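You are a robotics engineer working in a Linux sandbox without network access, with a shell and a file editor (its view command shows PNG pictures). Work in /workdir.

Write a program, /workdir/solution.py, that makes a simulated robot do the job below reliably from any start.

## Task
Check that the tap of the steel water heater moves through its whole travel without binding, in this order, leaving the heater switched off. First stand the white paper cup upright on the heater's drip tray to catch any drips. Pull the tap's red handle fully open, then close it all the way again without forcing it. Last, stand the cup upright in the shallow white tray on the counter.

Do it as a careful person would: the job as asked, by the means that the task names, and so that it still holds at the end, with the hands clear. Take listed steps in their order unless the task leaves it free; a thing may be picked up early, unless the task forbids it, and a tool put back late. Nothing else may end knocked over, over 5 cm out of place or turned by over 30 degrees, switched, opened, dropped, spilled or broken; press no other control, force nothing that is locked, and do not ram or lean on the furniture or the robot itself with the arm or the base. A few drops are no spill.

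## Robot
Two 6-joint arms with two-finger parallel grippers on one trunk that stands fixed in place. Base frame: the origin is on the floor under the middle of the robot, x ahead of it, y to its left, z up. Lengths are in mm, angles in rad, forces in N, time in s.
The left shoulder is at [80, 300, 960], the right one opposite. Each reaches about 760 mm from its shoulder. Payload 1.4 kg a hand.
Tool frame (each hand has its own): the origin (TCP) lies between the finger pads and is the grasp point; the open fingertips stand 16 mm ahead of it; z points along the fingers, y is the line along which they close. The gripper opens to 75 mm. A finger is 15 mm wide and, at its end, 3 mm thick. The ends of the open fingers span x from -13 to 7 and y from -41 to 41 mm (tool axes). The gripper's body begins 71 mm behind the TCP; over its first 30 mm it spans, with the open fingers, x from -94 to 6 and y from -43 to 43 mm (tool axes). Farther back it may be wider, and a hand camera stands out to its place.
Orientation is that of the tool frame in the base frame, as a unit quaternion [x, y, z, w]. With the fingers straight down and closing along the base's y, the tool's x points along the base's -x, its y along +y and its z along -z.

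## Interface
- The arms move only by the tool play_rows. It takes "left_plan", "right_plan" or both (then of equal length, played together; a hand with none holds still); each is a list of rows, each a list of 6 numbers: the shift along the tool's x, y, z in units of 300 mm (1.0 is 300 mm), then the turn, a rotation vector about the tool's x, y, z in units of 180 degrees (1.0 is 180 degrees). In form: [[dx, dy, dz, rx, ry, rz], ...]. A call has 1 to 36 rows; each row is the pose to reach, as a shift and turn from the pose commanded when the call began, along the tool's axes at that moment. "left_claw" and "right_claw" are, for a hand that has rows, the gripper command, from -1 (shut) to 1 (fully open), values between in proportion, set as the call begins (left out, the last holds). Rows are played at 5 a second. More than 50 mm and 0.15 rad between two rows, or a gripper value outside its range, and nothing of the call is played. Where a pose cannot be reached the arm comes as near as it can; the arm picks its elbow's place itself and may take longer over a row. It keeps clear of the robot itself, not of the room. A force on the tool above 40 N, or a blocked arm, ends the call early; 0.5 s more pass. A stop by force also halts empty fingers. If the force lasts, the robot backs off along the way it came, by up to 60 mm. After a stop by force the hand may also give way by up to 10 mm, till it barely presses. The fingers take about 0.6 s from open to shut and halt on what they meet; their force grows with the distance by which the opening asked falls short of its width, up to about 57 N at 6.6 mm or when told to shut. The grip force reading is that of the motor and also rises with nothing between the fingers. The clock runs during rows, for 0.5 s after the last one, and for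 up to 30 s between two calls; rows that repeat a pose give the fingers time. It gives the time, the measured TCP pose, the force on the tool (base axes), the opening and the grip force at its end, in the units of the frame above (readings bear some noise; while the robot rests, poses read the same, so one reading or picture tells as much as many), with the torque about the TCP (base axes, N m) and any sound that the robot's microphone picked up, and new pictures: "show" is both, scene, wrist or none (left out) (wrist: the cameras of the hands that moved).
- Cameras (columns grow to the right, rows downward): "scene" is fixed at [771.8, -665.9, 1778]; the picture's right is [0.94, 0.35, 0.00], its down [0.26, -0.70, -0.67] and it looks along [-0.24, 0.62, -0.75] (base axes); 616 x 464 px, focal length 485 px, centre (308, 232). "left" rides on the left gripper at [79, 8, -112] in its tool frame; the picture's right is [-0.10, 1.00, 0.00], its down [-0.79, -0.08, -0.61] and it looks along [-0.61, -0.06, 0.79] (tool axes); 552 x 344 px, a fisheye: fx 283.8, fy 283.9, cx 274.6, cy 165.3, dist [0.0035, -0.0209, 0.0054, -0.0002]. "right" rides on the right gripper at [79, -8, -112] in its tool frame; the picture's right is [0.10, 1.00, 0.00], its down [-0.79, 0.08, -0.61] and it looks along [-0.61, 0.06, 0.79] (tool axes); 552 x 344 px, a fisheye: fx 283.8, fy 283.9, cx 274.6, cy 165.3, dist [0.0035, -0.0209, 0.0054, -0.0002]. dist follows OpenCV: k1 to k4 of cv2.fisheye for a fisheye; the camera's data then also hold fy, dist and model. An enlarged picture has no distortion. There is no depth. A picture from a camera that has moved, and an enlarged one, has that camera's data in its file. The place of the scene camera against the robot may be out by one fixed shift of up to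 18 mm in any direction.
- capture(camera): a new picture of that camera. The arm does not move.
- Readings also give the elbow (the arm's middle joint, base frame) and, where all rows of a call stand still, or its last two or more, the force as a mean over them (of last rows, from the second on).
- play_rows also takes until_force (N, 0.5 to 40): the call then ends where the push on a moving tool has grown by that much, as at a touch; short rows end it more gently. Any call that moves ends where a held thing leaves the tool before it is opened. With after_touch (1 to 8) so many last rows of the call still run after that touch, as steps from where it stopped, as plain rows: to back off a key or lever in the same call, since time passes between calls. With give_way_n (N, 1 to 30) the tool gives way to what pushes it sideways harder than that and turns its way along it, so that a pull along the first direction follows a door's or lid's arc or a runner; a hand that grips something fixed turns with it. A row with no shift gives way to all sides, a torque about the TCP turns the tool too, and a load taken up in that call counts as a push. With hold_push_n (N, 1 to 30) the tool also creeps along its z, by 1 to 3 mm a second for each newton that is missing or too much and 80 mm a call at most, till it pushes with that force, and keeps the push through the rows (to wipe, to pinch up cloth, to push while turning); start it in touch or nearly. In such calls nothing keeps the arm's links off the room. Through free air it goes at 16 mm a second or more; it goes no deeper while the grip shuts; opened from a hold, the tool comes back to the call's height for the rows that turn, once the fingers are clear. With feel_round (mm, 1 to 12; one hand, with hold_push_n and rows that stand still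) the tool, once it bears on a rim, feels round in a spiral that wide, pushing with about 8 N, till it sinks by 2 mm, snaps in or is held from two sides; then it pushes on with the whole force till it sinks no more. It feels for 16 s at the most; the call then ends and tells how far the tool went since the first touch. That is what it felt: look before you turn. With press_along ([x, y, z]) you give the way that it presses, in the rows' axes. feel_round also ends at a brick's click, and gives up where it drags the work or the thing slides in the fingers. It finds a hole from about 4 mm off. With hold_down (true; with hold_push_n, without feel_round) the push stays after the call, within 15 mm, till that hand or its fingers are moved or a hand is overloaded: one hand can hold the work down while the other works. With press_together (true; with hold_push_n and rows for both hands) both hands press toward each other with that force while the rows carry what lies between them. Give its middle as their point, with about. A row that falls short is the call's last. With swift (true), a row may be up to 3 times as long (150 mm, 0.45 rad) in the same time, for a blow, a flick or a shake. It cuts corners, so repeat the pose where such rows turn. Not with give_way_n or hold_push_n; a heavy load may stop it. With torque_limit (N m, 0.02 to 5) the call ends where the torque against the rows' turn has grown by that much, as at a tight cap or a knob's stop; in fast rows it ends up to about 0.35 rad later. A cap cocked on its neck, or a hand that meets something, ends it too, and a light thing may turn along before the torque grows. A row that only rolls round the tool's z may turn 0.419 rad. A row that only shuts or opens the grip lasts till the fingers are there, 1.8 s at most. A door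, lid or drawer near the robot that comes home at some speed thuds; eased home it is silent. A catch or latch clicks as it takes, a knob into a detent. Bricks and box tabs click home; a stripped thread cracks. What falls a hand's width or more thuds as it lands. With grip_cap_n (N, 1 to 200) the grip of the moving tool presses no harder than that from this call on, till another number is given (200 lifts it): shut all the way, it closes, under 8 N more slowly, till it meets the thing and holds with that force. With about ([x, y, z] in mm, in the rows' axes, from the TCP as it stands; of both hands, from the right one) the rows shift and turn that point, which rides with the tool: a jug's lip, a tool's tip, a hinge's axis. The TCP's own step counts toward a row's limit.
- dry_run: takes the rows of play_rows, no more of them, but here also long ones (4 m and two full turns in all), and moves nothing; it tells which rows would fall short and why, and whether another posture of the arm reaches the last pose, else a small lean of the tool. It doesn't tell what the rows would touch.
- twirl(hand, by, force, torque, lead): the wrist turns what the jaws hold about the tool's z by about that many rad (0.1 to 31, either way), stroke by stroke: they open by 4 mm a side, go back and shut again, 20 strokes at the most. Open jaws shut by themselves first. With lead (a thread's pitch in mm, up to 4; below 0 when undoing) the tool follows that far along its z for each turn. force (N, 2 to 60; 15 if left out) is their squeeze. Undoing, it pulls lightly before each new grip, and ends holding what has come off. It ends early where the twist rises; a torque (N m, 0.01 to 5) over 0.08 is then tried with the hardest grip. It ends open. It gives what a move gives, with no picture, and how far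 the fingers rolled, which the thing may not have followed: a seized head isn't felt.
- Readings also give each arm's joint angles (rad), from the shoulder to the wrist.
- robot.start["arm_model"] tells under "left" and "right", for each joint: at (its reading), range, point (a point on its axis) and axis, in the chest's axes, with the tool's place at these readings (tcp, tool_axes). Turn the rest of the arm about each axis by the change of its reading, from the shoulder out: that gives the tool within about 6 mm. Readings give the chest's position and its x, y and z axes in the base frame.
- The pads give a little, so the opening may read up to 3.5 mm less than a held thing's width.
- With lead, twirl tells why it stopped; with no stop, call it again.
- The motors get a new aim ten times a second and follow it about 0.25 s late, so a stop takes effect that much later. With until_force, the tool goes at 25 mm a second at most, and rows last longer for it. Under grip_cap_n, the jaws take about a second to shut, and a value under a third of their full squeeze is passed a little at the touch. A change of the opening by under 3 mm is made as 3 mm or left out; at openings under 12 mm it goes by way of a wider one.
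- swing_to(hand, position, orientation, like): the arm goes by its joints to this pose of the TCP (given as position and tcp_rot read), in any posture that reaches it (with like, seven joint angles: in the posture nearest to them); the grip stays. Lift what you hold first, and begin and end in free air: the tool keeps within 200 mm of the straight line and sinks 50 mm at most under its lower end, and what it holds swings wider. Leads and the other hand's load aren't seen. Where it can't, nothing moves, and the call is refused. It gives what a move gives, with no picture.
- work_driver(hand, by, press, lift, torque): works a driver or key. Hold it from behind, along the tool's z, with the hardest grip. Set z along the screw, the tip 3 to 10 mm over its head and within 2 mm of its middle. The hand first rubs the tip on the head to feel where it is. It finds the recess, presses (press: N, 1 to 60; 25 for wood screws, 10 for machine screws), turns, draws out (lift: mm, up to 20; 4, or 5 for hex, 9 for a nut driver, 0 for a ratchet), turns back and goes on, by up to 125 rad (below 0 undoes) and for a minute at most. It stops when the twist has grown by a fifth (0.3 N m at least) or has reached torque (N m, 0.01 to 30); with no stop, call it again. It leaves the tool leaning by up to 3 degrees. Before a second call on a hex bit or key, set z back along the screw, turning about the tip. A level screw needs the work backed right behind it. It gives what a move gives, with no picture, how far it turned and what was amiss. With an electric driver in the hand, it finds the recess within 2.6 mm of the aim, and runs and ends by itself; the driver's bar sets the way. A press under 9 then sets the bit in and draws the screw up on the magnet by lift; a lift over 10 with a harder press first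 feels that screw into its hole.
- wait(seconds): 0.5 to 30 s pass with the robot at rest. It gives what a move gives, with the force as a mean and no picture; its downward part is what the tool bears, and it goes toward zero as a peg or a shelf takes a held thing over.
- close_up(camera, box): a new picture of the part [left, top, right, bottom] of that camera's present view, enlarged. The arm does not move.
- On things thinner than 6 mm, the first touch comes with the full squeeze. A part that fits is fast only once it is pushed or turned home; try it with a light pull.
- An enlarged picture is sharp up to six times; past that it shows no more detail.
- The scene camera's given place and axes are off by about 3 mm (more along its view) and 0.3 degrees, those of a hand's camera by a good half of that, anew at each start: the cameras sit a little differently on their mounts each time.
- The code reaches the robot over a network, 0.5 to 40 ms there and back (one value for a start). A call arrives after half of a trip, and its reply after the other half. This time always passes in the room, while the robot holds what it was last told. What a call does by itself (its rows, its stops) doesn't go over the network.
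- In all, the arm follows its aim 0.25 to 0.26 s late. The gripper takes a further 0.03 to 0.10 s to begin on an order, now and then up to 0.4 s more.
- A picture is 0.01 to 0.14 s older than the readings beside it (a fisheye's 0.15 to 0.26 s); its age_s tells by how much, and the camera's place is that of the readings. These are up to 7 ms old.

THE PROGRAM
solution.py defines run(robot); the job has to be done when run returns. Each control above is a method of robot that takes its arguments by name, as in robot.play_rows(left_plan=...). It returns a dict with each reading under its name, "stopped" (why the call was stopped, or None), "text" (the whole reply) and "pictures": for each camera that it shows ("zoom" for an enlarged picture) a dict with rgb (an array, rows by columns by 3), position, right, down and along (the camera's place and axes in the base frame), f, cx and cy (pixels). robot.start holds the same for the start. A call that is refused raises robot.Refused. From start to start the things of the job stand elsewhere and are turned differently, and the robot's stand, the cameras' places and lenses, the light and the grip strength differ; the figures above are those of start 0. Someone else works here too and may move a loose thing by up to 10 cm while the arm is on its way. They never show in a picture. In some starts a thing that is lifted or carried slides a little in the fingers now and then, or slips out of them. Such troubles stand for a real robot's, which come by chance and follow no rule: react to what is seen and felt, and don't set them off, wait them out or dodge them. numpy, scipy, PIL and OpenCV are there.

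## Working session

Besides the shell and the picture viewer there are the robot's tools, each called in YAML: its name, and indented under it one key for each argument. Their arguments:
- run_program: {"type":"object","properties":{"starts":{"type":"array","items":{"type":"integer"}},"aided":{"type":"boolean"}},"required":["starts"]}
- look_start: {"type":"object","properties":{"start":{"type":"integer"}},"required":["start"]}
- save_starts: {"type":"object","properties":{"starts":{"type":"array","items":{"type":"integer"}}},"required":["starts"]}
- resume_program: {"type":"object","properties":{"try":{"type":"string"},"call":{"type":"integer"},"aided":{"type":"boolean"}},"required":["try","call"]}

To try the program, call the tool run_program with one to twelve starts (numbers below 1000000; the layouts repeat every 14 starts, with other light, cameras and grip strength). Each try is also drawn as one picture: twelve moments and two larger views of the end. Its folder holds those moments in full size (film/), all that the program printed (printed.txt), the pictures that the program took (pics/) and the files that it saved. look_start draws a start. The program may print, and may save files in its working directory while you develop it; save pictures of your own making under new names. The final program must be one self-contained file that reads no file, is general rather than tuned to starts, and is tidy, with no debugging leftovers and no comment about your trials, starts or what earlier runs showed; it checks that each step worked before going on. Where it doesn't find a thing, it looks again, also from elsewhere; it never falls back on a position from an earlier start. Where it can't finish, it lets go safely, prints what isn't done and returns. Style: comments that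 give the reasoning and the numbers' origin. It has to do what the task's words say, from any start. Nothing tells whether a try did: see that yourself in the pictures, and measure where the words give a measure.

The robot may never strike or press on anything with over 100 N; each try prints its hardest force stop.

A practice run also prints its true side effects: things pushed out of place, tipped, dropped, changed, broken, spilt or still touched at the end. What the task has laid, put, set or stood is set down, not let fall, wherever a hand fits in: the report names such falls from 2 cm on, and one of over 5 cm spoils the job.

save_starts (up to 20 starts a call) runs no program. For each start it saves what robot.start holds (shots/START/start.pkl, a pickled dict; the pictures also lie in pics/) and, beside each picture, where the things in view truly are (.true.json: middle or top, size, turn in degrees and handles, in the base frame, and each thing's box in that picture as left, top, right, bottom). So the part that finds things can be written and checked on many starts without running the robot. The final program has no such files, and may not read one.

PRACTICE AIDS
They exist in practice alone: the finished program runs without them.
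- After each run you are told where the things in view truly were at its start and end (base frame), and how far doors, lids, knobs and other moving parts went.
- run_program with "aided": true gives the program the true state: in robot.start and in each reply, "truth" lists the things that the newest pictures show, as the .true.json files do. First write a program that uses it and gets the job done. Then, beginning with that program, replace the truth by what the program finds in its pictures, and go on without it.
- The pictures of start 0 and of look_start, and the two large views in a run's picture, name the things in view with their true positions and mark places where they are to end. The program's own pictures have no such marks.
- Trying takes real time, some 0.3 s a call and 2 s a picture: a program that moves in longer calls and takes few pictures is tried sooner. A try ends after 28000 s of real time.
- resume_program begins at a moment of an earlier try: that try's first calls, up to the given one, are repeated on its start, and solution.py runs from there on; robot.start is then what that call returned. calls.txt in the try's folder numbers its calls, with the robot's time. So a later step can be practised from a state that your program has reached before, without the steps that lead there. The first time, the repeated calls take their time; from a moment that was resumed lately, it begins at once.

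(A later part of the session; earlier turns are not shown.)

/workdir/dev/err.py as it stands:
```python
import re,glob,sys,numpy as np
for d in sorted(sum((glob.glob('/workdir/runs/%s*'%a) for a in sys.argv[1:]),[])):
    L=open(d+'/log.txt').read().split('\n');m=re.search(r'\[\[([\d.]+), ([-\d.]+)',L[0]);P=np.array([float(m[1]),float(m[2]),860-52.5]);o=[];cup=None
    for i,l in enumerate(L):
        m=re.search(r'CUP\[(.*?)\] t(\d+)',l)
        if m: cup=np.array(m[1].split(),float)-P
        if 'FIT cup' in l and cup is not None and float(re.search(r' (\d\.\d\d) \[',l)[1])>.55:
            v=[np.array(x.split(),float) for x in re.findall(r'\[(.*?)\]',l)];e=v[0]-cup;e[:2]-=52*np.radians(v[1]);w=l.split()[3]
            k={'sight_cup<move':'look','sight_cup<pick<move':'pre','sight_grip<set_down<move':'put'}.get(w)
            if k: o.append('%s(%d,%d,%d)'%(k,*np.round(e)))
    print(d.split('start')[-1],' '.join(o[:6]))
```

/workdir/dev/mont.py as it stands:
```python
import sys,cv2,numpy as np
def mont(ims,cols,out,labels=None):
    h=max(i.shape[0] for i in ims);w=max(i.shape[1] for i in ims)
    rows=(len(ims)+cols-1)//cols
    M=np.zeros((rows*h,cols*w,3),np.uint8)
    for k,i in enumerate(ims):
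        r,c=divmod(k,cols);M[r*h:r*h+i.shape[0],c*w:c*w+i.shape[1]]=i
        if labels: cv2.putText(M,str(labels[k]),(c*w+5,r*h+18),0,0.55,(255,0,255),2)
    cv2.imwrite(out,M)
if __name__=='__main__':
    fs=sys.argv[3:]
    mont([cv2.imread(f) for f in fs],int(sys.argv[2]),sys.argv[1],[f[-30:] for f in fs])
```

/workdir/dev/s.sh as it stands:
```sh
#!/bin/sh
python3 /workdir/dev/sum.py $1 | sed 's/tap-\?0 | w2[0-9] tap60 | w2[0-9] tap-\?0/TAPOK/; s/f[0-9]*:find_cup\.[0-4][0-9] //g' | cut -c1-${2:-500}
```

run_program:
  starts: [46,47,48,49,50,51,52,54,55,56,57,58]
  aided: true

```text
start 46: the program ran to its end; ended at 260 s after 173 calls; force stops 0; side effects: none; picture: runs/016_start46/film.png
truly, at the start (base frame, mm): paper cup middle [794.0, 363.0, 913.0], turned -97.0 degrees; hot water drip tray top [660.0, 20.0, 884.0], turned -90.0 degrees; hot water tap middle [700.0, 20.0, 1182.0], turned to 0.0 degrees (shut 0.0, open 60.0); tasting tray top [768.0, -323.0, 864.0], turned -16.0 degrees; tasting tray middle [768.0, -323.0, 875.0], turned -16.0 degrees; soy sauce pump plunger middle [696.0, 540.0, 1064.0], slid to -0.0 (shut 0.0, open 13.0); sauce cupboard door middle [479.0, -251.0, 471.0], turned to 0.0 degrees (shut 0.0, open 105.0); sauce dish middle [590.0, 700.0, 874.0], turned 180.0 degrees; noodle boiler power switch middle [487.0, -735.0, 920.0], turned to 0.0 degrees (shut 0.0, open 90.0); tasting bowl middle [628.0, 397.0, 515.0], turned -87.0 degrees
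truly, at the end (base frame, mm): paper cup middle [724.0, -321.0, 917.0], turned -158.0 degrees; hot water drip tray top [660.0, 20.0, 884.0], turned -90.0 degrees; hot water tap middle [700.0, 20.0, 1182.0], turned to -0.0 degrees (shut 0.0, open 60.0); tasting tray top [768.0, -323.0, 864.0], turned -16.0 degrees; tasting tray middle [768.0, -323.0, 875.0], turned -16.0 degrees; soy sauce pump plunger middle [696.0, 540.0, 1064.0], slid to -0.0 (shut 0.0, open 13.0); sauce cupboard door middle [479.0, -251.0, 471.0], turned to 0.0 degrees (shut 0.0, open 105.0); sauce dish middle [590.0, 700.0, 874.0], turned 180.0 degrees; noodle boiler power switch middle [487.0, -735.0, 920.0], turned to 0.0 degrees (shut 0.0, open 90.0); tasting bowl middle [628.0, 397.0, 515.0], turned -87.0 degrees
truly, parts that move: hot water tap turns from 0 (shut) to 60 (open) degrees: 0 at the start, 0 to 60 on the way, -0 at the end; soy sauce pump plunger slides from 0 (shut) to 13 (open) mm: -0 at the start, -0 to -0 on the way, -0 at the end; sauce cupboard door turns from 0 (shut) to 105 (open) degrees: 0 at the start, 0 to 0 on the way, 0 at the end; noodle boiler power switch turns from 0 (shut) to 90 (open) degrees: 0 at the start, 0 to 0 on the way, 0 at the end; instant water heater power switch turns from 0 (shut) to 90 (open) degrees: 0 at the start, 0 to 0 on the way, 0 at the end; dial turns from 0 (shut) to 355 (open) degrees: 0 at the start, 0 to 0 on the way, 0 at the end
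Done: the tap moved through its whole travel and is shut again.

start 47: the program ran to its end; ended at 266 s after 169 calls; force stops 0; side effects: none; picture: runs/016_start47/film.png
truly, at the start (base frame, mm): paper cup middle [499.0, 247.0, 913.0], turned -3.0 degrees; hot water drip tray top [660.0, 70.0, 884.0], turned -90.0 degrees; hot water tap middle [700.0, 70.0, 1182.0], turned to 0.0 degrees (shut 0.0, open 60.0); tasting tray top [636.0, -301.0, 864.0], turned 86.0 degrees; tasting tray middle [636.0, -301.0, 875.0], turned 86.0 degrees; sauce cupboard door middle [479.0, -201.0, 471.0], turned to 0.0 degrees (shut 0.0, open 105.0)
truly, at the end (base frame, mm): paper cup middle [652.0, -310.0, 917.0], turned -60.0 degrees; hot water drip tray top [660.0, 70.0, 884.0], turned -90.0 degrees; hot water tap middle [700.0, 70.0, 1182.0], turned to -0.0 degrees (shut 0.0, open 60.0); tasting tray top [636.0, -301.0, 864.0], turned 86.0 degrees; tasting tray middle [636.0, -301.0, 875.0], turned 86.0 degrees; sauce cupboard door middle [479.0, -201.0, 471.0], turned to 0.0 degrees (shut 0.0, open 105.0)
truly, parts that move: hot water tap turns from 0 (shut) to 60 (open) degrees: 0 at the start, 0 to 60 on the way, -0 at the end; sauce cupboard door turns from 0 (shut) to 105 (open) degrees: 0 at the start, 0 to 0 on the way, 0 at the end; instant water heater power switch turns from 0 (shut) to 90 (open) degrees: 0 at the start, 0 to 0 on the way, 0 at the end; soy sauce pump plunger slides from 0 (shut) to 13 (open) mm: -0 at the start, -0 to -0 on the way, -0 at the end; dial turns from 0 (shut) to 355 (open) degrees: 0 at the start, 0 to 0 on the way, 0 at the end; noodle boiler left basket lift slides from 0 (shut) to 165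 (open) mm: 0 at the start, 0 to 0 on the way, 0 at the end
Done: the tap moved through its whole travel and is shut again.

start 48: the program ran to its end; ended at 235 s after 153 calls; force stops 0; side effects: none; picture: runs/016_start48/film.png
truly, at the start (base frame, mm): paper cup middle [555.0, 431.0, 913.0], turned 14.0 degrees; hot water drip tray top [660.0, 70.0, 884.0], turned -90.0 degrees; hot water tap middle [700.0, 70.0, 1182.0], turned to 0.0 degrees (shut 0.0, open 60.0); tasting tray top [597.0, -230.0, 864.0], turned -11.0 degrees; tasting tray middle [597.0, -230.0, 875.0], turned -11.0 degrees; sauce dish middle [590.0, 750.0, 874.0], turned 180.0 degrees; sauce cupboard door middle [479.0, -201.0, 471.0], turned to 0.0 degrees (shut 0.0, open 105.0); soy sauce pump plunger middle [696.0, 590.0, 1064.0], slid to -0.0 (shut 0.0, open 13.0)
truly, at the end (base frame, mm): paper cup middle [535.0, -187.0, 917.0], turned -41.0 degrees; hot water drip tray top [660.0, 70.0, 884.0], turned -90.0 degrees; hot water tap middle [700.0, 70.0, 1182.0], turned to -0.0 degrees (shut 0.0, open 60.0); tasting tray top [597.0, -230.0, 864.0], turned -11.0 degrees; tasting tray middle [597.0, -230.0, 875.0], turned -11.0 degrees; sauce dish middle [590.0, 750.0, 874.0], turned 180.0 degrees; sauce cupboard door middle [479.0, -201.0, 471.0], turned to 0.0 degrees (shut 0.0, open 105.0); soy sauce pump plunger middle [696.0, 590.0, 1064.0], slid to -0.0 (shut 0.0, open 13.0)
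truly, parts that move: hot water tap turns from 0 (shut) to 60 (open) degrees: 0 at the start, 0 to 60 on the way, -0 at the end; sauce cupboard door turns from 0 (shut) to 105 (open) degrees: 0 at the start, 0 to 0 on the way, 0 at the end; soy sauce pump plunger slides from 0 (shut) to 13 (open) mm: -0 at the start, -0 to -0 on the way, -0 at the end; instant water heater power switch turns from 0 (shut) to 90 (open) degrees: 0 at the start, 0 to 0 on the way, 0 at the end; dial turns from 0 (shut) to 355 (open) degrees: 0 at the start, 0 to 0 on the way, 0 at the end
Done: the tap moved through its whole travel and is shut again.

start 49: the program ran to its end; ended at 236 s after 157 calls; force stops 0; side effects: none; picture: runs/016_start49/film.png
truly, at the start (base frame, mm): paper cup middle [548.0, 358.0, 913.0], turned 168.0 degrees; hot water drip tray top [660.0, 120.0, 884.0], turned -90.0 degrees; hot water tap middle [700.0, 120.0, 1182.0], turned to 0.0 degrees (shut 0.0, open 60.0); tasting tray top [582.0, -242.0, 864.0], turned -37.0 degrees; tasting tray middle [582.0, -242.0, 875.0], turned -37.0 degrees; sauce dish middle [590.0, 800.0, 874.0], turned 180.0 degrees; noodle boiler power switch middle [487.0, -635.0, 920.0], turned to 0.0 degrees (shut 0.0, open 90.0)
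truly, at the end (base frame, mm): paper cup middle [550.0, -171.0, 917.0], turned 139.0 degrees; hot water drip tray top [660.0, 120.0, 884.0], turned -90.0 degrees; hot water tap middle [700.0, 120.0, 1182.0], turned to -0.0 degrees (shut 0.0, open 60.0); tasting tray middle [582.0, -242.0, 875.0], turned -37.0 degrees; sauce dish middle [590.0, 800.0, 874.0], turned 180.0 degrees; noodle boiler power switch middle [487.0, -635.0, 920.0], turned to 0.0 degrees (shut 0.0, open 90.0)
truly, parts that move: hot water tap turns from 0 (shut) to 60 (open) degrees: 0 at the start, 0 to 60 on the way, -0 at the end; noodle boiler power switch turns from 0 (shut) to 90 (open) degrees: 0 at the start, 0 to 0 on the way, 0 at the end; instant water heater power switch turns from 0 (shut) to 90 (open) degrees: 0 at the start, 0 to 0 on the way, 0 at the end; soy sauce pump plunger slides from 0 (shut) to 13 (open) mm: -0 at the start, -0 to -0 on the way, -0 at the end
Done: the tap moved through its whole travel and is shut again.

start 50: the program ran to its end; ended at 240 s after 157 calls; force stops 0; side effects: none; picture: runs/016_start50/film.png
truly, at the start (base frame, mm): paper cup middle [778.0, 360.0, 913.0], turned -147.0 degrees; hot water drip tray top [710.0, 120.0, 884.0], turned -90.0 degrees; hot water tap middle [750.0, 120.0, 1182.0], turned to 0.0 degrees (shut 0.0, open 60.0); tasting tray top [642.0, -258.0, 864.0], turned 167.0 degrees; tasting tray middle [642.0, -258.0, 875.0], turned 167.0 degrees; noodle boiler power switch middle [537.0, -635.0, 920.0], turned to 0.0 degrees (shut 0.0, open 90.0)
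truly, at the end (base frame, mm): paper cup middle [582.0, -202.0, 917.0], turned 176.0 degrees; hot water drip tray top [710.0, 120.0, 884.0], turned -90.0 degrees; hot water tap middle [750.0, 120.0, 1182.0], turned to 0.1 degrees (shut 0.0, open 60.0); tasting tray top [642.0, -258.0, 864.0], turned 167.0 degrees; tasting tray middle [642.0, -258.0, 875.0], turned 167.0 degrees; noodle boiler power switch middle [537.0, -635.0, 920.0], turned to 0.0 degrees (shut 0.0, open 90.0)
truly, parts that move: hot water tap turns from 0 (shut) to 60 (open) degrees: 0 at the start, 0 to 60 on the way, 0.1 at the end; noodle boiler power switch turns from 0 (shut) to 90 (open) degrees: 0 at the start, 0 to 0 on the way, 0 at the end; instant water heater power switch turns from 0 (shut) to 90 (open) degrees: 0 at the start, 0 to 0 on the way, 0 at the end; soy sauce pump plunger slides from 0 (shut) to 13 (open) mm: -0 at the start, -0 to -0 on the way, -0 at the end; dial turns from 0 (shut) to 355 (open) degrees: 0 at the start, 0 to 0 on the way, 0 at the end
Done: the tap moved through its whole travel and is shut again.

start 51: the program ran to its end; ended at 244 s after 161 calls; force stops 0; side effects: none; picture: runs/016_start51/film.png
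truly, at the start (base frame, mm): paper cup middle [544.0, 350.0, 913.0], turned -103.0 degrees; hot water drip tray top [660.0, 20.0, 884.0], turned -90.0 degrees; hot water tap middle [700.0, 20.0, 1182.0], turned to 0.0 degrees (shut 0.0, open 60.0); tasting tray top [712.0, -336.0, 864.0], turned -8.0 degrees; sauce dish middle [590.0, 700.0, 874.0], turned 180.0 degrees; tasting tray middle [712.0, -336.0, 875.0], turned -8.0 degrees; soy sauce pump plunger middle [696.0, 540.0, 1064.0], slid to -0.0 (shut 0.0, open 13.0); sauce dish middle [710.0, 700.0, 874.0], turned 180.0 degrees; sauce cupboard door middle [479.0, -251.0, 471.0], turned to 0.0 degrees (shut 0.0, open 105.0)
truly, at the end (base frame, mm): paper cup middle [713.0, -340.0, 917.0], turned -156.0 degrees; hot water drip tray top [660.0, 20.0, 884.0], turned -90.0 degrees; hot water tap middle [700.0, 20.0, 1182.0], turned to -0.0 degrees (shut 0.0, open 60.0); tasting tray top [712.0, -336.0, 864.0], turned -8.0 degrees; sauce dish middle [590.0, 700.0, 874.0], turned 180.0 degrees; tasting tray middle [712.0, -336.0, 875.0], turned -8.0 degrees; soy sauce pump plunger middle [696.0, 540.0, 1064.0], slid to -0.0 (shut 0.0, open 13.0); sauce dish middle [710.0, 700.0, 874.0], turned 180.0 degrees; sauce cupboard door middle [479.0, -251.0, 471.0], turned to 0.0 degrees (shut 0.0, open 105.0)
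truly, parts that move: hot water tap turns from 0 (shut) to 60 (open) degrees: 0 at the start, 0 to 60 on the way, -0 at the end; soy sauce pump plunger slides from 0 (shut) to 13 (open) mm: -0 at the start, -0 to -0 on the way, -0 at the end; sauce cupboard door turns from 0 (shut) to 105 (open) degrees: 0 at the start, 0 to 0 on the way, 0 at the end; instant water heater power switch turns from 0 (shut) to 90 (open) degrees: 0 at the start, 0 to 0 on the way, 0 at the end; dial turns from 0 (shut) to 355 (open) degrees: 0 at the start, 0 to 0 on the way, 0 at the end
Done: the tap moved through its whole travel and is shut again.

start 52: the program ran to its end; ended at 273 s after 178 calls; force stops 0; side effects: none; picture: runs/016_start52/film.png
truly, at the start (base frame, mm): paper cup middle [710.0, 297.0, 913.0], turned 42.0 degrees; hot water drip tray top [660.0, 70.0, 884.0], turned -90.0 degrees; hot water tap middle [700.0, 70.0, 1182.0], turned to 0.0 degrees (shut 0.0, open 60.0); tasting tray top [696.0, -280.0, 864.0], turned 100.0 degrees; tasting tray middle [696.0, -280.0, 875.0], turned 100.0 degrees; sauce cupboard door middle [479.0, -201.0, 471.0], turned to 0.0 degrees (shut 0.0, open 105.0); tasting bowl middle [629.0, 244.0, 515.0], turned -88.0 degrees
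truly, at the end (base frame, mm): paper cup middle [700.0, -261.0, 917.0], turned -17.0 degrees; hot water drip tray top [660.0, 70.0, 884.0], turned -90.0 degrees; hot water tap middle [700.0, 70.0, 1182.0], turned to -0.0 degrees (shut 0.0, open 60.0); tasting tray top [696.0, -280.0, 864.0], turned 100.0 degrees; tasting tray middle [696.0, -280.0, 875.0], turned 100.0 degrees; sauce cupboard door middle [479.0, -201.0, 471.0], turned to 0.0 degrees (shut 0.0, open 105.0); tasting bowl middle [629.0, 244.0, 515.0], turned -88.0 degrees
truly, parts that move: hot water tap turns from 0 (shut) to 60 (open) degrees: 0 at the start, 0 to 60 on the way, -0 at the end; sauce cupboard door turns from 0 (shut) to 105 (open) degrees: 0 at the start, 0 to 0 on the way, 0 at the end; instant water heater power switch turns from 0 (shut) to 90 (open) degrees: 0 at the start, 0 to 0 on the way, 0 at the end; soy sauce pump plunger slides from 0 (shut) to 13 (open) mm: -0 at the start, -0 to -0 on the way, -0 at the end; dial turns from 0 (shut) to 355 (open) degrees: 0 at the start, 0 to 0 on the way, 0 at the end
Setback: the cup is not to be seen
Done: the tap moved through its whole travel and is shut again.

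start 54: the program ran to its end; ended at 299 s after 193 calls; force stops 0; side effects: none; picture: runs/016_start54/film.png
truly, at the start (base frame, mm): paper cup middle [562.0, 523.0, 913.0], turned -41.0 degrees; hot water drip tray top [660.0, 120.0, 884.0], turned -90.0 degrees; hot water tap middle [700.0, 120.0, 1182.0], turned to 0.0 degrees (shut 0.0, open 60.0); tasting tray top [659.0, -221.0, 864.0], turned -75.0 degrees; tasting tray middle [659.0, -221.0, 875.0], turned -75.0 degrees; noodle boiler power switch middle [487.0, -635.0, 920.0], turned to 0.0 degrees (shut 0.0, open 90.0); sauce dish middle [590.0, 800.0, 874.0], turned 180.0 degrees; sauce cupboard door middle [479.0, -151.0, 471.0], turned to 0.0 degrees (shut 0.0, open 105.0)
truly, at the end (base frame, mm): paper cup middle [603.0, -156.0, 917.0], turned -65.0 degrees; hot water drip tray top [660.0, 120.0, 884.0], turned -90.0 degrees; hot water tap middle [700.0, 120.0, 1182.0], turned to -0.0 degrees (shut 0.0, open 60.0); tasting tray middle [659.0, -221.0, 875.0], turned -75.0 degrees; noodle boiler power switch middle [487.0, -635.0, 920.0], turned to 0.0 degrees (shut 0.0, open 90.0); sauce dish middle [590.0, 800.0, 874.0], turned 180.0 degrees; sauce cupboard door middle [479.0, -151.0, 471.0], turned to 0.0 degrees (shut 0.0, open 105.0)
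truly, parts that move: hot water tap turns from 0 (shut) to 60 (open) degrees: 0 at the start, 0 to 60 on the way, -0 at the end; noodle boiler power switch turns from 0 (shut) to 90 (open) degrees: 0 at the start, 0 to 0 on the way, 0 at the end; sauce cupboard door turns from 0 (shut) to 105 (open) degrees: 0 at the start, 0 to 0 on the way, 0 at the end; instant water heater power switch turns from 0 (shut) to 90 (open) degrees: 0 at the start, 0 to 0 on the way, 0 at the end; soy sauce pump plunger slides from 0 (shut) to 13 (open) mm: -0 at the start, -0 to -0 on the way, -0 at the end; dial turns from 0 (shut) to 355 (open) degrees: 0 at the start, 0 to 0 on the way, 0 at the end
Setback: the left arm stopped: out of reach
Done: the tap moved through its whole travel and is shut again.

start 55: the program ran to its end; ended at 277 s after 186 calls; force stops 0; side effects: none; picture: runs/016_start55/film.png
truly, at the start (base frame, mm): paper cup middle [676.0, 505.0, 913.0], turned -41.0 degrees; hot water drip tray top [660.0, 120.0, 884.0], turned -90.0 degrees; hot water tap middle [700.0, 120.0, 1182.0], turned to 0.0 degrees (shut 0.0, open 60.0); tasting tray top [701.0, -302.0, 864.0], turned -161.0 degrees; tasting tray middle [701.0, -302.0, 875.0], turned -161.0 degrees; sauce dish middle [590.0, 800.0, 874.0], turned 180.0 degrees; sauce cupboard door middle [479.0, -151.0, 471.0], turned to 0.0 degrees (shut 0.0, open 105.0); soy sauce pump plunger middle [696.0, 640.0, 1064.0], slid to -0.0 (shut 0.0, open 13.0)
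truly, at the end (base frame, mm): paper cup middle [709.0, -304.0, 917.0], turned -134.0 degrees; hot water drip tray top [660.0, 120.0, 884.0], turned -90.0 degrees; hot water tap middle [700.0, 120.0, 1182.0], turned to -0.0 degrees (shut 0.0, open 60.0); tasting tray top [701.0, -302.0, 864.0], turned -161.0 degrees; tasting tray middle [701.0, -302.0, 875.0], turned -161.0 degrees; sauce dish middle [590.0, 800.0, 874.0], turned 180.0 degrees; soy sauce pump plunger middle [696.0, 640.0, 1064.0], slid to -0.0 (shut 0.0, open 13.0); sauce cupboard door middle [479.0, -151.0, 471.0], turned to 0.0 degrees (shut 0.0, open 105.0)
truly, parts that move: hot water tap turns from 0 (shut) to 60 (open) degrees: 0 at the start, 0 to 60 on the way, -0 at the end; sauce cupboard door turns from 0 (shut) to 105 (open) degrees: 0 at the start, 0 to 0 on the way, 0 at the end; soy sauce pump plunger slides from 0 (shut) to 13 (open) mm: -0 at the start, -0 to -0 on the way, -0 at the end; instant water heater power switch turns from 0 (shut) to 90 (open) degrees: 0 at the start, 0 to 0 on the way, 0 at the end; dial turns from 0 (shut) to 355 (open) degrees: 0 at the start, 0 to 0 on the way, 0 at the end; noodle boiler power switch turns from 0 (shut) to 90 (open) degrees: 0 at the start, 0 to 0 on the way, 0 at the end; noodle boiler left basket lift slides from 0 (shut) to 165 (open) mm: 0 at the start, 0 to 0 on the way, 0 at the end
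Done: the tap moved through its whole travel and is shut again.

start 56: the program ran to its end; ended at 233 s after 157 calls; force stops 0; side effects: none; picture: runs/016_start56/film.png
truly, at the start (base frame, mm): paper cup middle [511.0, 311.0, 913.0], turned 160.0 degrees; hot water drip tray top [660.0, 20.0, 884.0], turned -90.0 degrees; hot water tap middle [700.0, 20.0, 1182.0], turned to 0.0 degrees (shut 0.0, open 60.0); tasting tray top [603.0, -277.0, 864.0], turned 30.0 degrees; tasting tray middle [603.0, -277.0, 875.0], turned 30.0 degrees
truly, at the end (base frame, mm): paper cup middle [618.0, -279.0, 917.0], turned 125.0 degrees; hot water drip tray top [660.0, 20.0, 884.0], turned -90.0 degrees; hot water tap middle [700.0, 20.0, 1182.0], turned to 0.1 degrees (shut 0.0, open 60.0); tasting tray top [603.0, -277.0, 864.0], turned 30.0 degrees; tasting tray middle [603.0, -277.0, 875.0], turned 30.0 degrees
truly, parts that move: hot water tap turns from 0 (shut) to 60 (open) degrees: 0 at the start, 0 to 60 on the way, 0.1 at the end; instant water heater power switch turns from 0 (shut) to 90 (open) degrees: 0 at the start, 0 to 0 on the way, 0 at the end; soy sauce pump plunger slides from 0 (shut) to 13 (open) mm: -0 at the start, -0 to -0 on the way, -0 at the end; dial turns from 0 (shut) to 355 (open) degrees: 0 at the start, 0 to 0 on the way, 0 at the end
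Done: the tap moved through its whole travel and is shut again.

start 57: the program ran to its end; ended at 252 s after 169 calls; force stops 0; side effects: none; picture: runs/016_start57/film.png
truly, at the start (base frame, mm): paper cup middle [550.0, 425.0, 913.0], turned -106.0 degrees; hot water drip tray top [660.0, 70.0, 884.0], turned -90.0 degrees; hot water tap middle [700.0, 70.0, 1182.0], turned to 0.0 degrees (shut 0.0, open 60.0); tasting tray top [688.0, -267.0, 864.0], turned 145.0 degrees; tasting tray middle [688.0, -267.0, 875.0], turned 145.0 degrees; sauce dish middle [590.0, 750.0, 874.0], turned 180.0 degrees; soy sauce pump plunger middle [696.0, 590.0, 1064.0], slid to -0.0 (shut 0.0, open 13.0); sauce cupboard door middle [479.0, -201.0, 471.0], turned to 0.0 degrees (shut 0.0, open 105.0); sauce dish middle [710.0, 750.0, 874.0], turned 180.0 degrees
truly, at the end (base frame, mm): paper cup middle [689.0, -246.0, 917.0], turned -147.0 degrees; hot water drip tray top [660.0, 70.0, 884.0], turned -90.0 degrees; hot water tap middle [700.0, 70.0, 1182.0], turned to -0.0 degrees (shut 0.0, open 60.0); tasting tray top [688.0, -267.0, 864.0], turned 145.0 degrees; tasting tray middle [688.0, -267.0, 875.0], turned 145.0 degrees; sauce dish middle [590.0, 750.0, 874.0], turned 180.0 degrees; soy sauce pump plunger middle [696.0, 590.0, 1064.0], slid to -0.0 (shut 0.0, open 13.0); sauce cupboard door middle [479.0, -201.0, 471.0], turned to 0.0 degrees (shut 0.0, open 105.0); sauce dish middle [710.0, 750.0, 874.0], turned 180.0 degrees
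truly, parts that move: hot water tap turns from 0 (shut) to 60 (open) degrees: 0 at the start, 0 to 60 on the way, -0 at the end; soy sauce pump plunger slides from 0 (shut) to 13 (open) mm: -0 at the start, -0 to -0 on the way, -0 at the end; sauce cupboard door turns from 0 (shut) to 105 (open) degrees: 0 at the start, 0 to 0 on the way, 0 at the end; instant water heater power switch turns from 0 (shut) to 90 (open) degrees: 0 at the start, 0 to 0 on the way, 0 at the end; dial turns from 0 (shut) to 355 (open) degrees: 0 at the start, 0 to 0 on the way, 0 at the end
Done: the tap moved through its whole travel and is shut again.

start 58: the program ran to its end; ended at 318 s after 195 calls; force stops 0; side effects: none; picture: runs/016_start58/film.png
truly, at the start (base frame, mm): paper cup middle [591.0, 303.0, 913.0], turned -141.0 degrees; hot water drip tray top [660.0, 120.0, 884.0], turned -90.0 degrees; hot water tap middle [700.0, 120.0, 1182.0], turned to 0.0 degrees (shut 0.0, open 60.0); tasting tray top [618.0, -290.0, 864.0], turned 171.0 degrees; tasting tray middle [618.0, -290.0, 875.0], turned 171.0 degrees; noodle boiler power switch middle [487.0, -635.0, 920.0], turned to 0.0 degrees (shut 0.0, open 90.0); tasting bowl middle [629.0, 294.0, 515.0], turned -88.0 degrees; sauce cupboard door middle [479.0, -151.0, 471.0], turned to 0.0 degrees (shut 0.0, open 105.0)
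truly, at the end (base frame, mm): paper cup middle [629.0, -299.0, 917.0], turned 144.0 degrees; hot water drip tray top [660.0, 120.0, 884.0], turned -90.0 degrees; hot water tap middle [700.0, 120.0, 1182.0], turned to -0.0 degrees (shut 0.0, open 60.0); tasting tray top [618.0, -290.0, 864.0], turned 171.0 degrees; tasting tray middle [618.0, -290.0, 875.0], turned 171.0 degrees; noodle boiler power switch middle [487.0, -635.0, 920.0], turned to 0.0 degrees (shut 0.0, open 90.0); tasting bowl middle [629.0, 294.0, 515.0], turned -88.0 degrees; sauce cupboard door middle [479.0, -151.0, 471.0], turned to 0.0 degrees (shut 0.0, open 105.0)
truly, parts that move: hot water tap turns from 0 (shut) to 60 (open) degrees: 0 at the start, 0 to 60 on the way, -0 at the end; noodle boiler power switch turns from 0 (shut) to 90 (open) degrees: 0 at the start, 0 to 0 on the way, 0 at the end; sauce cupboard door turns from 0 (shut) to 105 (open) degrees: 0 at the start, 0 to 0 on the way, 0 at the end; instant water heater power switch turns from 0 (shut) to 90 (open) degrees: 0 at the start, 0 to 0 on the way, 0 at the end; soy sauce pump plunger slides from 0 (shut) to 13 (open) mm: -0 at the start, -0 to -0 on the way, -0 at the end; dial turns from 0 (shut) to 355 (open) degrees: 0 at the start, 0 to 0 on the way, 0 at the end; noodle boiler left basket lift slides from 0 (shut) to 165 (open) mm: 0 at the start, 0 to 0 on the way, 0 at the end
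Done: the tap moved through its whole travel and is shut again.
```

```bash
cd /workdir && dev/s.sh 016 420; python3 dev/err.py 016 | tail -30 | cut -c1-150; grep -B7 -A9 "SETBACK" runs/016_start54/log.txt | cut -c1-260
```

```text
46: 257s | L p20 w8.5 mv7 z23..48 t9 w8.5 put(-42,7) d0 t0 TAPOK | R p26 w8.5 mv2 z21..58 t4 w7.0 put(24,-341) d0 t0
47: 262s | R p28 w8.5 mv5 z23..53 t8 w8.3 put(-50,-13) d0 t0 tap-0 | w24 tap60/60.0(.74) | w23 tap-0 | R p27 w6.9 mv4 z18..46 t7 w6.7 put(-48,-378) d2 t0
48: 232s | L p30 w8.4 mv5 z19..42 t5 w8.4 put(-45,8) d1 t0 TAPOK | L p26 w4.8 mv3 z20..48 t6 w4.4 put(-165,-257) d0 t0
49: 233s | L p30 w6.7 mv4 z18..41 t4 w6.7 put(-47,5) d0 t0 TAPOK | L p26 w7.0 mv3 z19..41 t5 w7.0 put(-150,-291) d0 t0
50: 237s | L p16 w6.8 mv3 z24..51 t5 w6.8 put(-44,12) d0 t0 TAPOK | L p18 w7.6 mv2 z21..53 t5 w7.6 put(-171,-325) d4 t0
51: 241s | L p30 w6.0 mv0 z12..48 t5 w1.9 put(-41,6) d0 t0 TAPOK | R p27 w9.4 mv2 z15..61 t14 w7.9 put(13,-360) d0 t0
52: 269s MOVED75@pick<move f07:sight_cup.24 **sight_cup<pick<move the cup is not to be seen** | L p30 w8.3 mv9 z16..42 t6 w8.3 put(-47,6) d0 t0 TAPOK | R p24 w12.2 mv1 z18..58 t9 w11.5 put(0,-331) d0 t0
54: 295s | L p29 w6.2 mv1 f08:sight_grip.56 **_p<set_jaws<let_go the left arm stopped: out of reach** !#38 left hand out of reach, approached as far as the arm can: row 1 (row 1 z21..58 t4 w6.2 put(-38,11) d0 t0 | L p28 w7.8 mv3 z22..30 t6 w7.8 put(-45,2) d1 t0 TAPOK | L p24 w6.2 mv2 z19..51 t6 w5.9 put(-97,-276) d0 t0
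55: 274s | L p30 w7.0 mv3 z19..49 t5 w7.0 put(-40,1) d2 t0 TAPOK | R p20 w8.0 mv4 z18..49 t6 w7.7 put(9,-424) d0 t0
56: 230s | L p30 w7.9 mv2 z21..43 t5 w7.7 put(-39,6) d1 t0 TAPOK | R p25 w7.0 mv3 z21..51 t6 w6.8 put(-82,-299) d0 t0
57: 249s | L p30 w7.8 mv2 z14..36 t10 w5.2 put(-42,18) d0 t0 TAPOK | R p20 w7.4 mv15 f33:sight_grip.47 z9..48 t16 w7.1 put(-11,-319) d3 t0
58: 318s | L p30 w6.3 mv1 z21..38 t4 w5.9 put(-44,3) d0 t0 TAPOK handtrayf29.59 f30:find_tray.46 handtrayf30.46 f31:find_tray.57 handtrayf31.57 handtrayf33.79 | R p20 w7.0 mv7 f37:sight_grip.56 z19..53 t6 w6.6 put(-71,-419) d0 t0 f54:find_tray.55 handtrayf54.55 f55:find_tray.48 handtrayf55.48 f56:find_tray.52 handtrayf56.52 handtrayf58.67
46 look(5,2,5) pre(5,-1,3) put(-5,-1,-5) look(-3,1,5) pre(-6,1,1) put(-6,-2,-5)
47 look(1,0,6) pre(4,-3,0) put(1,-1,-7) look(-2,-3,4) pre(0,-2,-2) put(-4,3,-3)
48 look(-5,3,1) pre(-5,-2,-1) put(-4,0,1) look(0,3,2) pre(-2,4,-1) put(0,0,3)
49 look(0,3,-1) pre(-2,-2,0) put(-3,2,4) look(-2,3,2) pre(0,3,-1) put(-3,1,2)
50 look(5,3,-1) pre(-2,3,4) put(-5,-4,-1) look(-1,3,2) pre(0,3,-1) put(-3,1,8)
51 look(-6,2,0) pre(-3,-6,-1) put(-5,-4,4) look(-2,-1,2) pre(-2,-1,-2) put(-15,2,4)
52 look(5,3,-2) look(3,3,-2) pre(2,1,1) put(-1,2,3) look(0,-2,2) pre(-5,-2,2)
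54 look(-5,2,1) pre(-2,-4,0) put(-5,-4,1) look(-1,4,2) pre(-2,4,-1) put(-3,2,0)
55 look(-5,9,2) pre(-10,-1,1) put(-6,-3,0) look(3,4,1) pre(-1,-5,3) put(-5,-4,-2)
56 look(-3,3,2) pre(-7,-4,2) put(-6,0,2) look(1,2,4) pre(-12,1,4) put(-7,0,-3)
57 look(2,8,3) pre(-1,0,1) put(-6,-7,-3) look(6,-1,2) pre(-2,-1,4) put(-10,-4,-2)
58 look(-3,2,2) pre(-6,2,0) put(-4,3,1) look(3,1,1) pre(4,-6,4) put(-13,2,-4)
#31 50s l settle<ease<set_down h[-51 46 135] y-3 p30 lag[-2 -2 8][0 -1 -0] F[0 -1 1] w6.2 g7 CUP[649 131 948] t2 z33
#32 52s l lower<set_down<move h[-50 46 131] y-3 p30 lag[-1 -2 9][-0 -1 -0] F[-0 -1 2] w6.2 g7 CUP[650 131 944] t2 z28
#33 53s l lower<set_down<move h[-51 46 125] y-3 p30 lag[-2 -2 8][-0 -1 -0] F[0 -0 1] w6.2 g7 CUP[649 131 938] t2 z23
#34 54s l lower<set_down<move h[-50 46 124] y-3 p29 lag[-1 -2 12][0 -1 -0] F[1 -1 2] w6.2 g7 CUP[651 130 938] t2 z23
#35 56s l lower<set_down<move h[-48 46 124] y-3 p29 lag[1 -2 17][0 -2 -0] F[-0 0 3] w6.2 g6 CUP[654 130 938] t3 z23
#36 57s l lower<set_down<move h[-46 46 124] y-3 p28 lag[3 -2 22][0 -3 -1] F[2 0 4] w6.2 g7 CUP[656 130 938] t3 z23
#37 58s l lower<set_down<move h[-46 47 124] y-3 p28 lag[3 -1 12][0 -3 -1] F[-4 0 -0] w6.2 g7
  SETBACK _p<set_jaws<let_go the left arm stopped: out of reach
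#38 60s l set_jaws<let_go<set_down h[-45 45 126] y-3 p27 lag[0 0 0][-0 0 0] F[-0 -1 0] w26.2 g0 CUP[662 131 937] t0 z24 left hand out of reach, approached as far as the arm can: row 1 (row 1: the arm can't take that pose from this posture; short by 0.0 mm and 
#39 62s l recover h[-45 45 126] y-3 p27 lag[0 0 0][0 0 -0] F[-0 1 0] w26.2 g0
#40 65s l recover h[-120 51 168] y-3 p24 lag[-1 2 -20][0 1 0] F[5 -0 1] w26.2 g0 CUP[660 132 937] t0 z24
#42 68s l travel<face<bring h[-222 55 206] y-15 p54 lag[1 1 1][-1 -0 -1] F[-4 2 -4] w26.2 g0
#43 71s l set_jaws<bring<find_cup h[-221 56 206] y-15 p54 lag[1 3 1][-1 -0 -1] F[0 -0 0] w75.1 g0
  f10 FIT model sight_heater<bring<find_cup 0.82 [-6.3 -5.2 -3.4] axis [1.2 1.3] turn [-1.2  1.2  0.6] 0.6s
  f11 FIT cup_model find_cup<is_stood<cup_under_spout 0.82 [-42.5  12.6 131.4] axis [0.2 0. ] turn [-0.   0.2 -0. ] 0.5s
#45 74s l travel<face<bring h[-223 54 205] y-16 p54 lag[-0 1 0][-0 -0 0] F[-5 2 -3] w75.1 g0
#46 76s l set_jaws<bring<move h[-223 54 205] y-16 p54 lag[-0 1 0][-0 -0 0] F[-4 1 -3] w75.1 g0
```

```bash
cd /workdir && grep "^#38" runs/016_start54/log.txt | cut -c100-700; sed -n '37,42p' runs/016_start54/calls.txt | cut -c1-400; grep -E "settle<pick|ease<pick|set_jaws<pick|sight_grip|sight_cup" runs/016_start57/log.txt | tail -14 | cut -c1-170
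```

```text
[662 131 937] t0 z24 left hand out of reach, approached as far as the arm can: row 1 (row 1: the arm can't take that pose from this posture; short by 0.0 mm and 0.052 rad)
37 58.5 s play_rows
38 60.3 s play_rows
39 61.5 s play_rows
40 65.2 s play_rows
41 65.9 s swing_to
42 68.5 s play_rows
  f31 FIT cup_model sight_cup<move 0.69 [-36.5  16.5 131.5] axis [-0.3 -0.2] turn [ 0.2 -0.3 -0. ] 0.4s
#126 190s r set_jaws<pick<move h[-173 -59 220] y31 p41 lag[-1 -1 3][0 0 0] F[-5 -2 -2] w30.1 g0
  f32 FIT cup_model sight_cup<pick<move 0.69 [-44.1  17.5 133.3] axis [0.3 0.3] turn [-0.3  0.3  0. ] 0.2s
#129 195s r settle<pick<move h[-74 46 157] y43 p16 lag[-1 -3 4][0 0 -0] F[-8 -5 -1] w30.1 g0
#130 196s r settle<ease<pick h[-71 49 148] y43 p17 lag[-0 -2 8][0 -0 -0] F[-7 -5 -3] w30.1 g0
#131 198s r settle<ease<pick h[-70 51 133] y43 p19 lag[1 -1 9][-0 -1 -0] F[1 0 1] w30.1 g0
#132 199s r settle<ease<pick h[-70 50 128] y42 p20 lag[1 -2 12][0 -1 -0] F[-3 -2 0] w30.1 g0
#133 200s r settle<ease<pick h[-71 51 120] y43 p20 lag[1 -1 7][0 -1 -0] F[3 2 1] w30.1 g0
#134 202s r settle<ease<pick h[-70 52 120] y43 p20 lag[2 -0 2][0 -1 -0] F[2 1 0] w30.1 g0
#135 205s r set_jaws<pick<move h[-71 53 125] y43 p20 lag[1 1 8][0 -1 -0] F[3 2 2] w7.4 g39 CUP[667 100 942] t12 z19
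#136 207s r settle<pick<move h[-76 49 137] y43 p18 lag[-1 -0 -14][-0 1 0] F[5 4 -1] w7.4 g39 CUP[662 99 953] t13 z29
#137 209s r settle<pick<move h[-73 51 159] y43 p15 lag[-1 1 -13][-0 1 0] F[6 4 0] w7.4 g39 CUP[665 103 977] t16 z50
  f33 FIT cup_model sight_grip<carry<move 0.47 [-46.4  20.  169.7] axis [-13. -13.] turn [  5.4 -18.7  57.1] 0.4s
  f36 FIT cup_model sight_grip<set_down<move 0.67 [ -38.1 -322.1  136.3] axis [-4.1 -0.5] turn [ 0.2 -4.1  7.2] 0.3s
```

```bash
cd /workdir && grep "FIT tray" runs/016_start58/log.txt | cut -c1-150; python3 dev/mont.py /tmp/m.jpg 3 runs/016_start58/f2[6789].jpg runs/016_start58/f33.jpg runs/016_start58/f58.jpg; for r in 013 016; do grep -h "set_jaws<pick" runs/${r}_*/log.txt | grep -v "w30" | sed 's/.* w\([0-9.]*\) g\([0-9]*\).*/\1:\2/' | tr '\n' ' '; echo; done
```

```text
  f22 FIT tray_model scene_fits<find_tray<cup_in_tray 0.49 [-179.3  527.9    0. ] axis [-0. -0.] turn [ 0.  -0.  -5.7] 2.1s
  f23 FIT tray_model scene_fits<find_tray<cup_in_tray 0.41 [-179.3  526.4    0. ] axis [-0.  0.] turn [-0.  -0.  -6.9] 0.1s
  f24 FIT tray_model scene_fits<find_tray<cup_in_tray 0.49 [262.9 625.3   0. ] axis [0. 0.] turn [  0.    0.  158.7] 2.0s
  f25 FIT tray_model scene_fits<find_tray<cup_in_tray 0.43 [245.2 577.2   0. ] axis [ 0. -0.] turn [  0.   -0.  157.9] 0.1s
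  f26 FIT tray_model scene_fits<find_tray<cup_in_tray 0.49 [ 85.2 498.2  -0. ] axis [-0. -0.] turn [ -0.   -0.  166.8] 1.9s
  f27 FIT tray_model scene_fits<find_tray<cup_in_tray 0.33 [ 86.2 500.2  -0.2] axis [-0. -0.] turn [ -0.   -0.1 166.5] 0.1s
  f29 FIT tray_model find_tray<cup_in_tray 0.59 [ -93.5 -387.3    2.1] axis [-2.2  0.8] turn [ -3.3   0.8 168.8] 2.4s
  f30 FIT tray_model find_tray<cup_in_tray 0.46 [-130.7  552.6    2.7] axis [-0.2 -0.2] turn [ 0.2 -0.2  0.3] 2.5s
  f31 FIT tray_model find_tray<cup_in_tray 0.57 [ -85.3 -405.3    3.1] axis [0.6 0.4] turn [  0.9   0.7 169. ] 2.4s
  f33 FIT tray_model find_tray<cup_in_tray 0.79 [ -91.3 -416.8   -3.1] axis [0.  0.7] turn [ -0.    1.  170.7] 2.5s
  f38 FIT tray_model scene_fits<tray_has_moved<move 0.58 [ -80.7 -413.1    0. ] axis [ 0. -0.] turn [  0.   -0.  171.3] 0.4s
  f39 FIT tray_model scene_fits<tray_has_moved<move 0.58 [ -79.6 -407.7   -0.6] axis [ 0.1 -0.1] turn [  0.2  -0.1 171. ] 0.1s
  f47 FIT tray_model scene_fits<find_tray<cup_in_tray 0.50 [265.4 631.6  -0. ] axis [0. 0.] turn [  0.    0.  158.8] 1.9s
  f48 FIT tray_model scene_fits<find_tray<cup_in_tray 0.44 [250.9 591.1   0.1] axis [0. 0.] turn [  0.    0.  157.9] 0.1s
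  f49 FIT tray_model scene_fits<find_tray<cup_in_tray 0.48 [-178.9  529.1    0. ] axis [-0.  0.] turn [ -0.    0.  173.4] 2.0s
  f50 FIT tray_model scene_fits<find_tray<cup_in_tray 0.43 [-181.8  505.7    0.3] axis [-0.  0.] turn [ -0.   0. 173.] 0.1s
  f51 FIT tray_model scene_fits<find_tray<cup_in_tray 0.47 [ 86.8 499.4  -0. ] axis [-0. -0.] turn [ -0.   -0.  166.9] 1.9s
  f52 FIT tray_model scene_fits<find_tray<cup_in_tray 0.33 [ 85.3 492.2   0.1] axis [ 0. -0.] turn [  0.   -0.  166.3] 0.1s
  f54 FIT tray_model find_tray<cup_in_tray 0.55 [ -91.8 -376.1    2.7] axis [-1.7  0. ] turn [ -2.6  -0.2 171.7] 2.6s
  f55 FIT tray_model find_tray<cup_in_tray 0.48 [-131.2  553.7    2.6] axis [-0.2 -0. ] turn [ 0.  -0.2  0.3] 2.4s
  f56 FIT tray_model find_tray<cup_in_tray 0.52 [-142.8 -456.8   -1.2] axis [-0.4 -0.2] turn [ 0.2 -0.4 16.1] 2.4s
  f58 FIT tray_model find_tray<cup_in_tray 0.67 [ -92.4 -415.1   -3.3] axis [0.  0.4] turn [ -0.    0.6 170.5] 2.5s
6.6:39 29.7:0 7.9:12 29.8:0 6.3:37 5.5:12 8.5:9 6.8:42 9.6:6 7.2:35 5.8:12 7.4:30 8.6:11 8.3:28 29.9:0 7.8:12 7.8:29 7.8:9 9.9:19 6.8:33 5.8:13 29.9:0 8.1:12 6.1:30 29.7:0 5.6:11 29.4:0 6.3:36 8.6:10 29.5:0 7.9:31 
29.6:0 8.5:7 29.6:0 8.5:6 8.5:30 29.9:0 6.9:35 8.4:12 29.6:0 4.8:13 6.7:30 29.8:0 7.0:36 29.6:0 6.8:10 7.6:11 6.0:13 29.5:0 9.4:11 29.5:0 29.5:0 8.3:12 12.2:9 29.4:0 6.2:7 7.8:33 6.2:12 7.0:30 8.0:30 7.9:10 7.0:30 7.8:10 7.4:39 6.3:39 7.0:27 
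```

View /tmp/m.jpg

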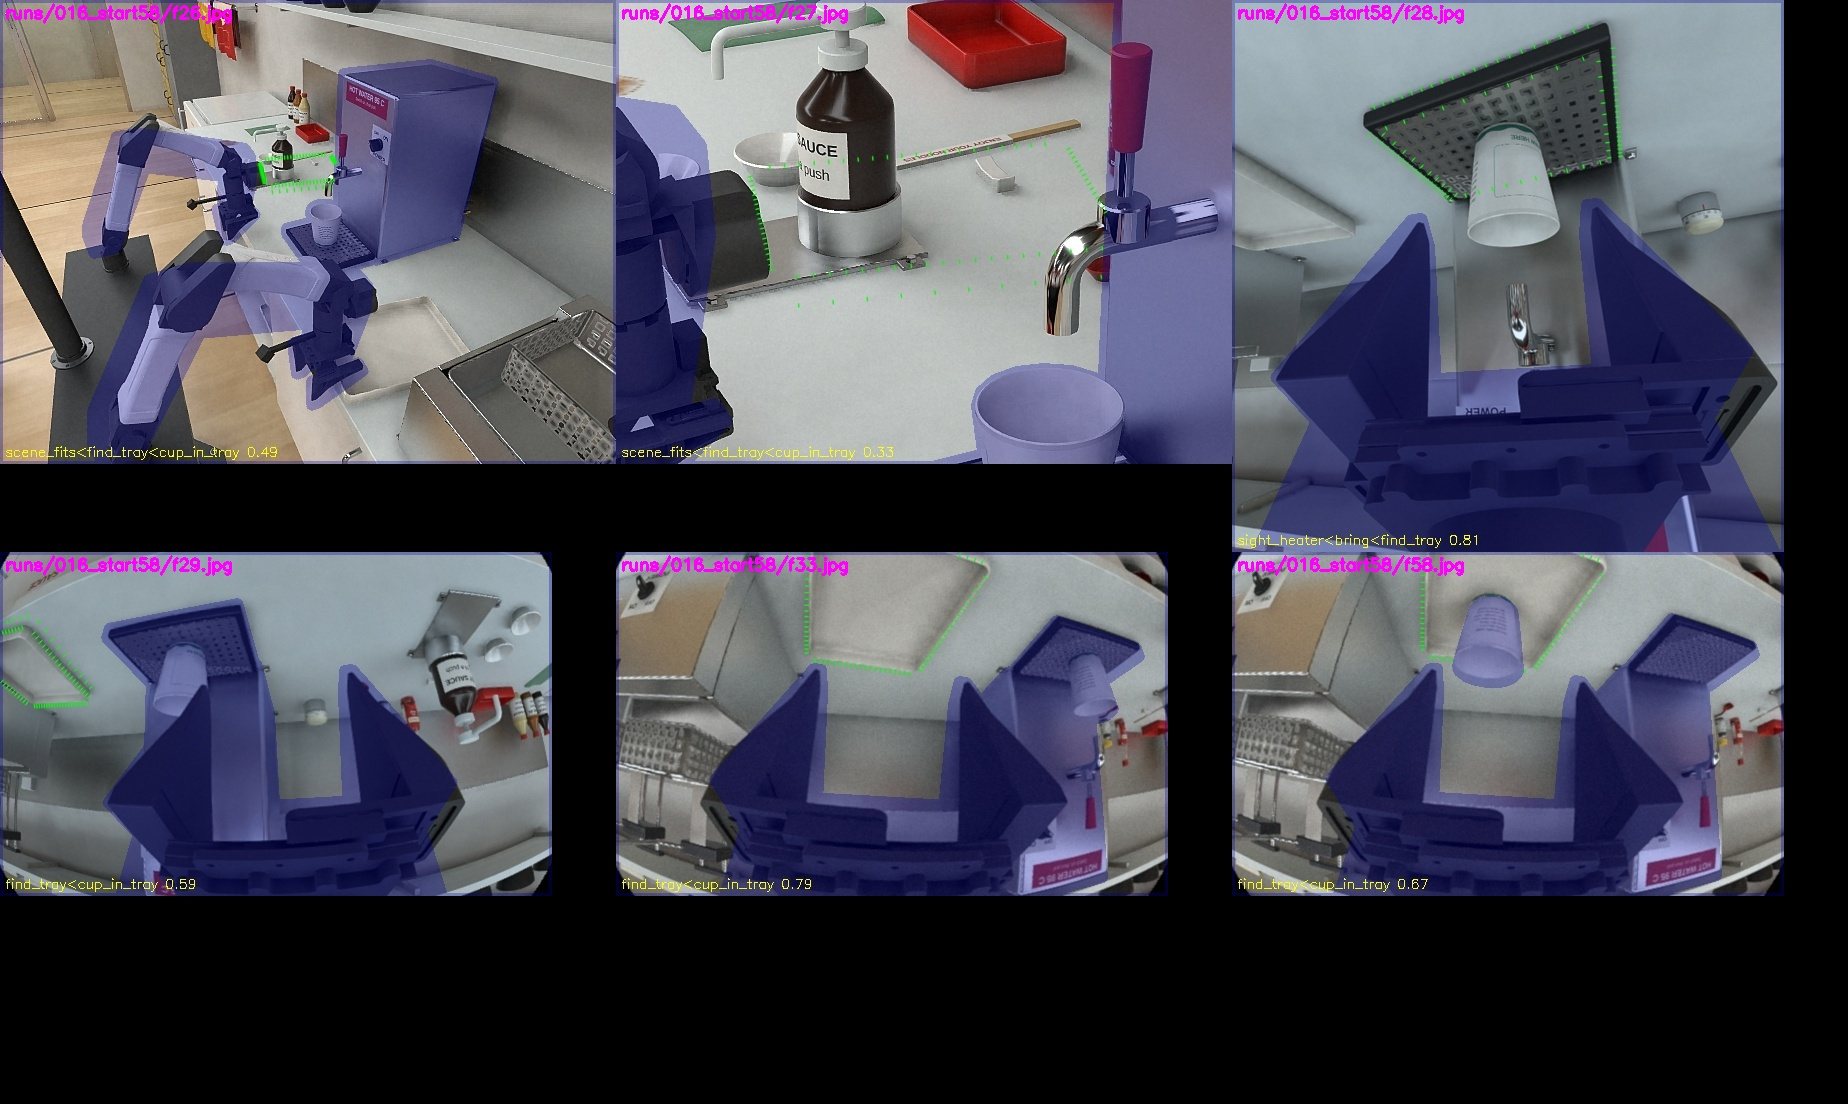

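```bash
cd /workdir; for s in 57 48 55; do echo == $s; grep -E "^#" runs/016_start$s/log.txt | grep -E "pick|carry|set_down" | sed 's/.* w\([0-9.]*\) g\([0-9]*\).*/\1:\2/' | tr '\n' ' '; echo; done; grep -h "set_jaws<grip_tap" runs/016_*/log.txt | sed 's/.* w\([0-9.]*\) g\([0-9]*\).*/\1:\2/' | grep -v ":0$" | tr '\n' ' '
```

```text
== 57
30.1:0 30.1:0 30.1:0 30.1:0 30.1:0 30.1:0 30.1:0 7.8:10 6.0:13 6.0:12 5.2:8 5.2:8 5.0:8 5.0:8 5.0:9 5.0:8 5.0:8 5.0:8 5.0:8 5.0:8 5.0:8 5.0:8 5.0:8 5.2:8 5.2:9 5.2:8 26.2:0 26.2:0 26.2:0 26.2:0 30.1:0 30.1:0 30.1:0 30.1:0 30.1:0 30.1:0 30.1:0 30.1:0 7.4:39 7.4:39 7.4:39 7.4:39 7.4:39 7.4:39 7.1:36 7.1:37 7.0:37 7.0:37 7.0:37 7.0:36 7.0:36 7.0:37 7.0:37 7.0:36 7.0:37 7.0:37 7.0:37 7.0:37 7.1:37 26.0:0 26.0:0 26.0:0 26.0:0 
== 48
30.0:0 30.0:0 30.0:0 30.0:0 30.0:0 30.0:0 8.4:12 8.4:12 8.4:12 8.4:12 8.4:12 8.4:11 8.4:12 8.4:12 8.4:12 8.4:12 8.4:12 8.4:12 8.4:12 8.4:12 8.4:12 8.4:12 8.4:12 8.4:12 8.4:13 8.4:13 26.4:0 26.4:0 26.4:0 26.4:0 29.6:0 29.6:0 29.6:0 29.6:0 29.6:0 29.6:0 4.8:13 4.8:13 4.8:12 4.4:13 4.4:13 4.4:13 4.4:13 4.4:12 4.4:12 4.4:13 4.4:13 4.4:12 4.4:13 4.4:12 4.4:13 4.4:11 4.4:11 26.4:0 26.4:0 26.4:0 26.4:0 
== 55
30.4:0 30.4:0 30.4:0 30.4:0 30.4:0 30.4:0 7.0:30 7.0:29 7.0:30 7.0:30 7.0:29 7.0:29 7.0:29 7.0:30 7.0:29 7.0:29 7.0:29 7.0:29 7.0:30 7.0:29 7.0:29 7.0:29 7.0:29 7.0:29 7.0:29 7.0:30 7.0:29 7.0:28 7.0:29 7.0:29 26.2:0 26.2:0 26.2:0 26.2:0 30.4:0 30.4:0 30.4:0 30.4:0 30.4:0 30.4:0 8.0:30 8.0:29 8.0:29 7.7:28 7.7:29 7.7:28 7.7:28 7.7:29 7.7:28 7.7:28 7.7:29 7.7:28 7.7:28 7.7:29 7.7:28 7.7:29 7.7:29 7.7:29 7.7:29 7.7:28 7.7:28 7.7:28 7.7:29 25.9:0 25.9:0 25.9:0 25.9:0 
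22.6:16 22.9:16 23.5:16 23.0:16 23.2:16 22.8:17 23.4:16 23.0:16 23.2:16 23.9:16 22.8:17 23.3:16 23.0:18 23.0:17 23.2:17 23.0:17 23.4:19 23.1:18 22.7:16 24.0:16 23.4:17 23.1:17 23.4:19 22.8:18 
```

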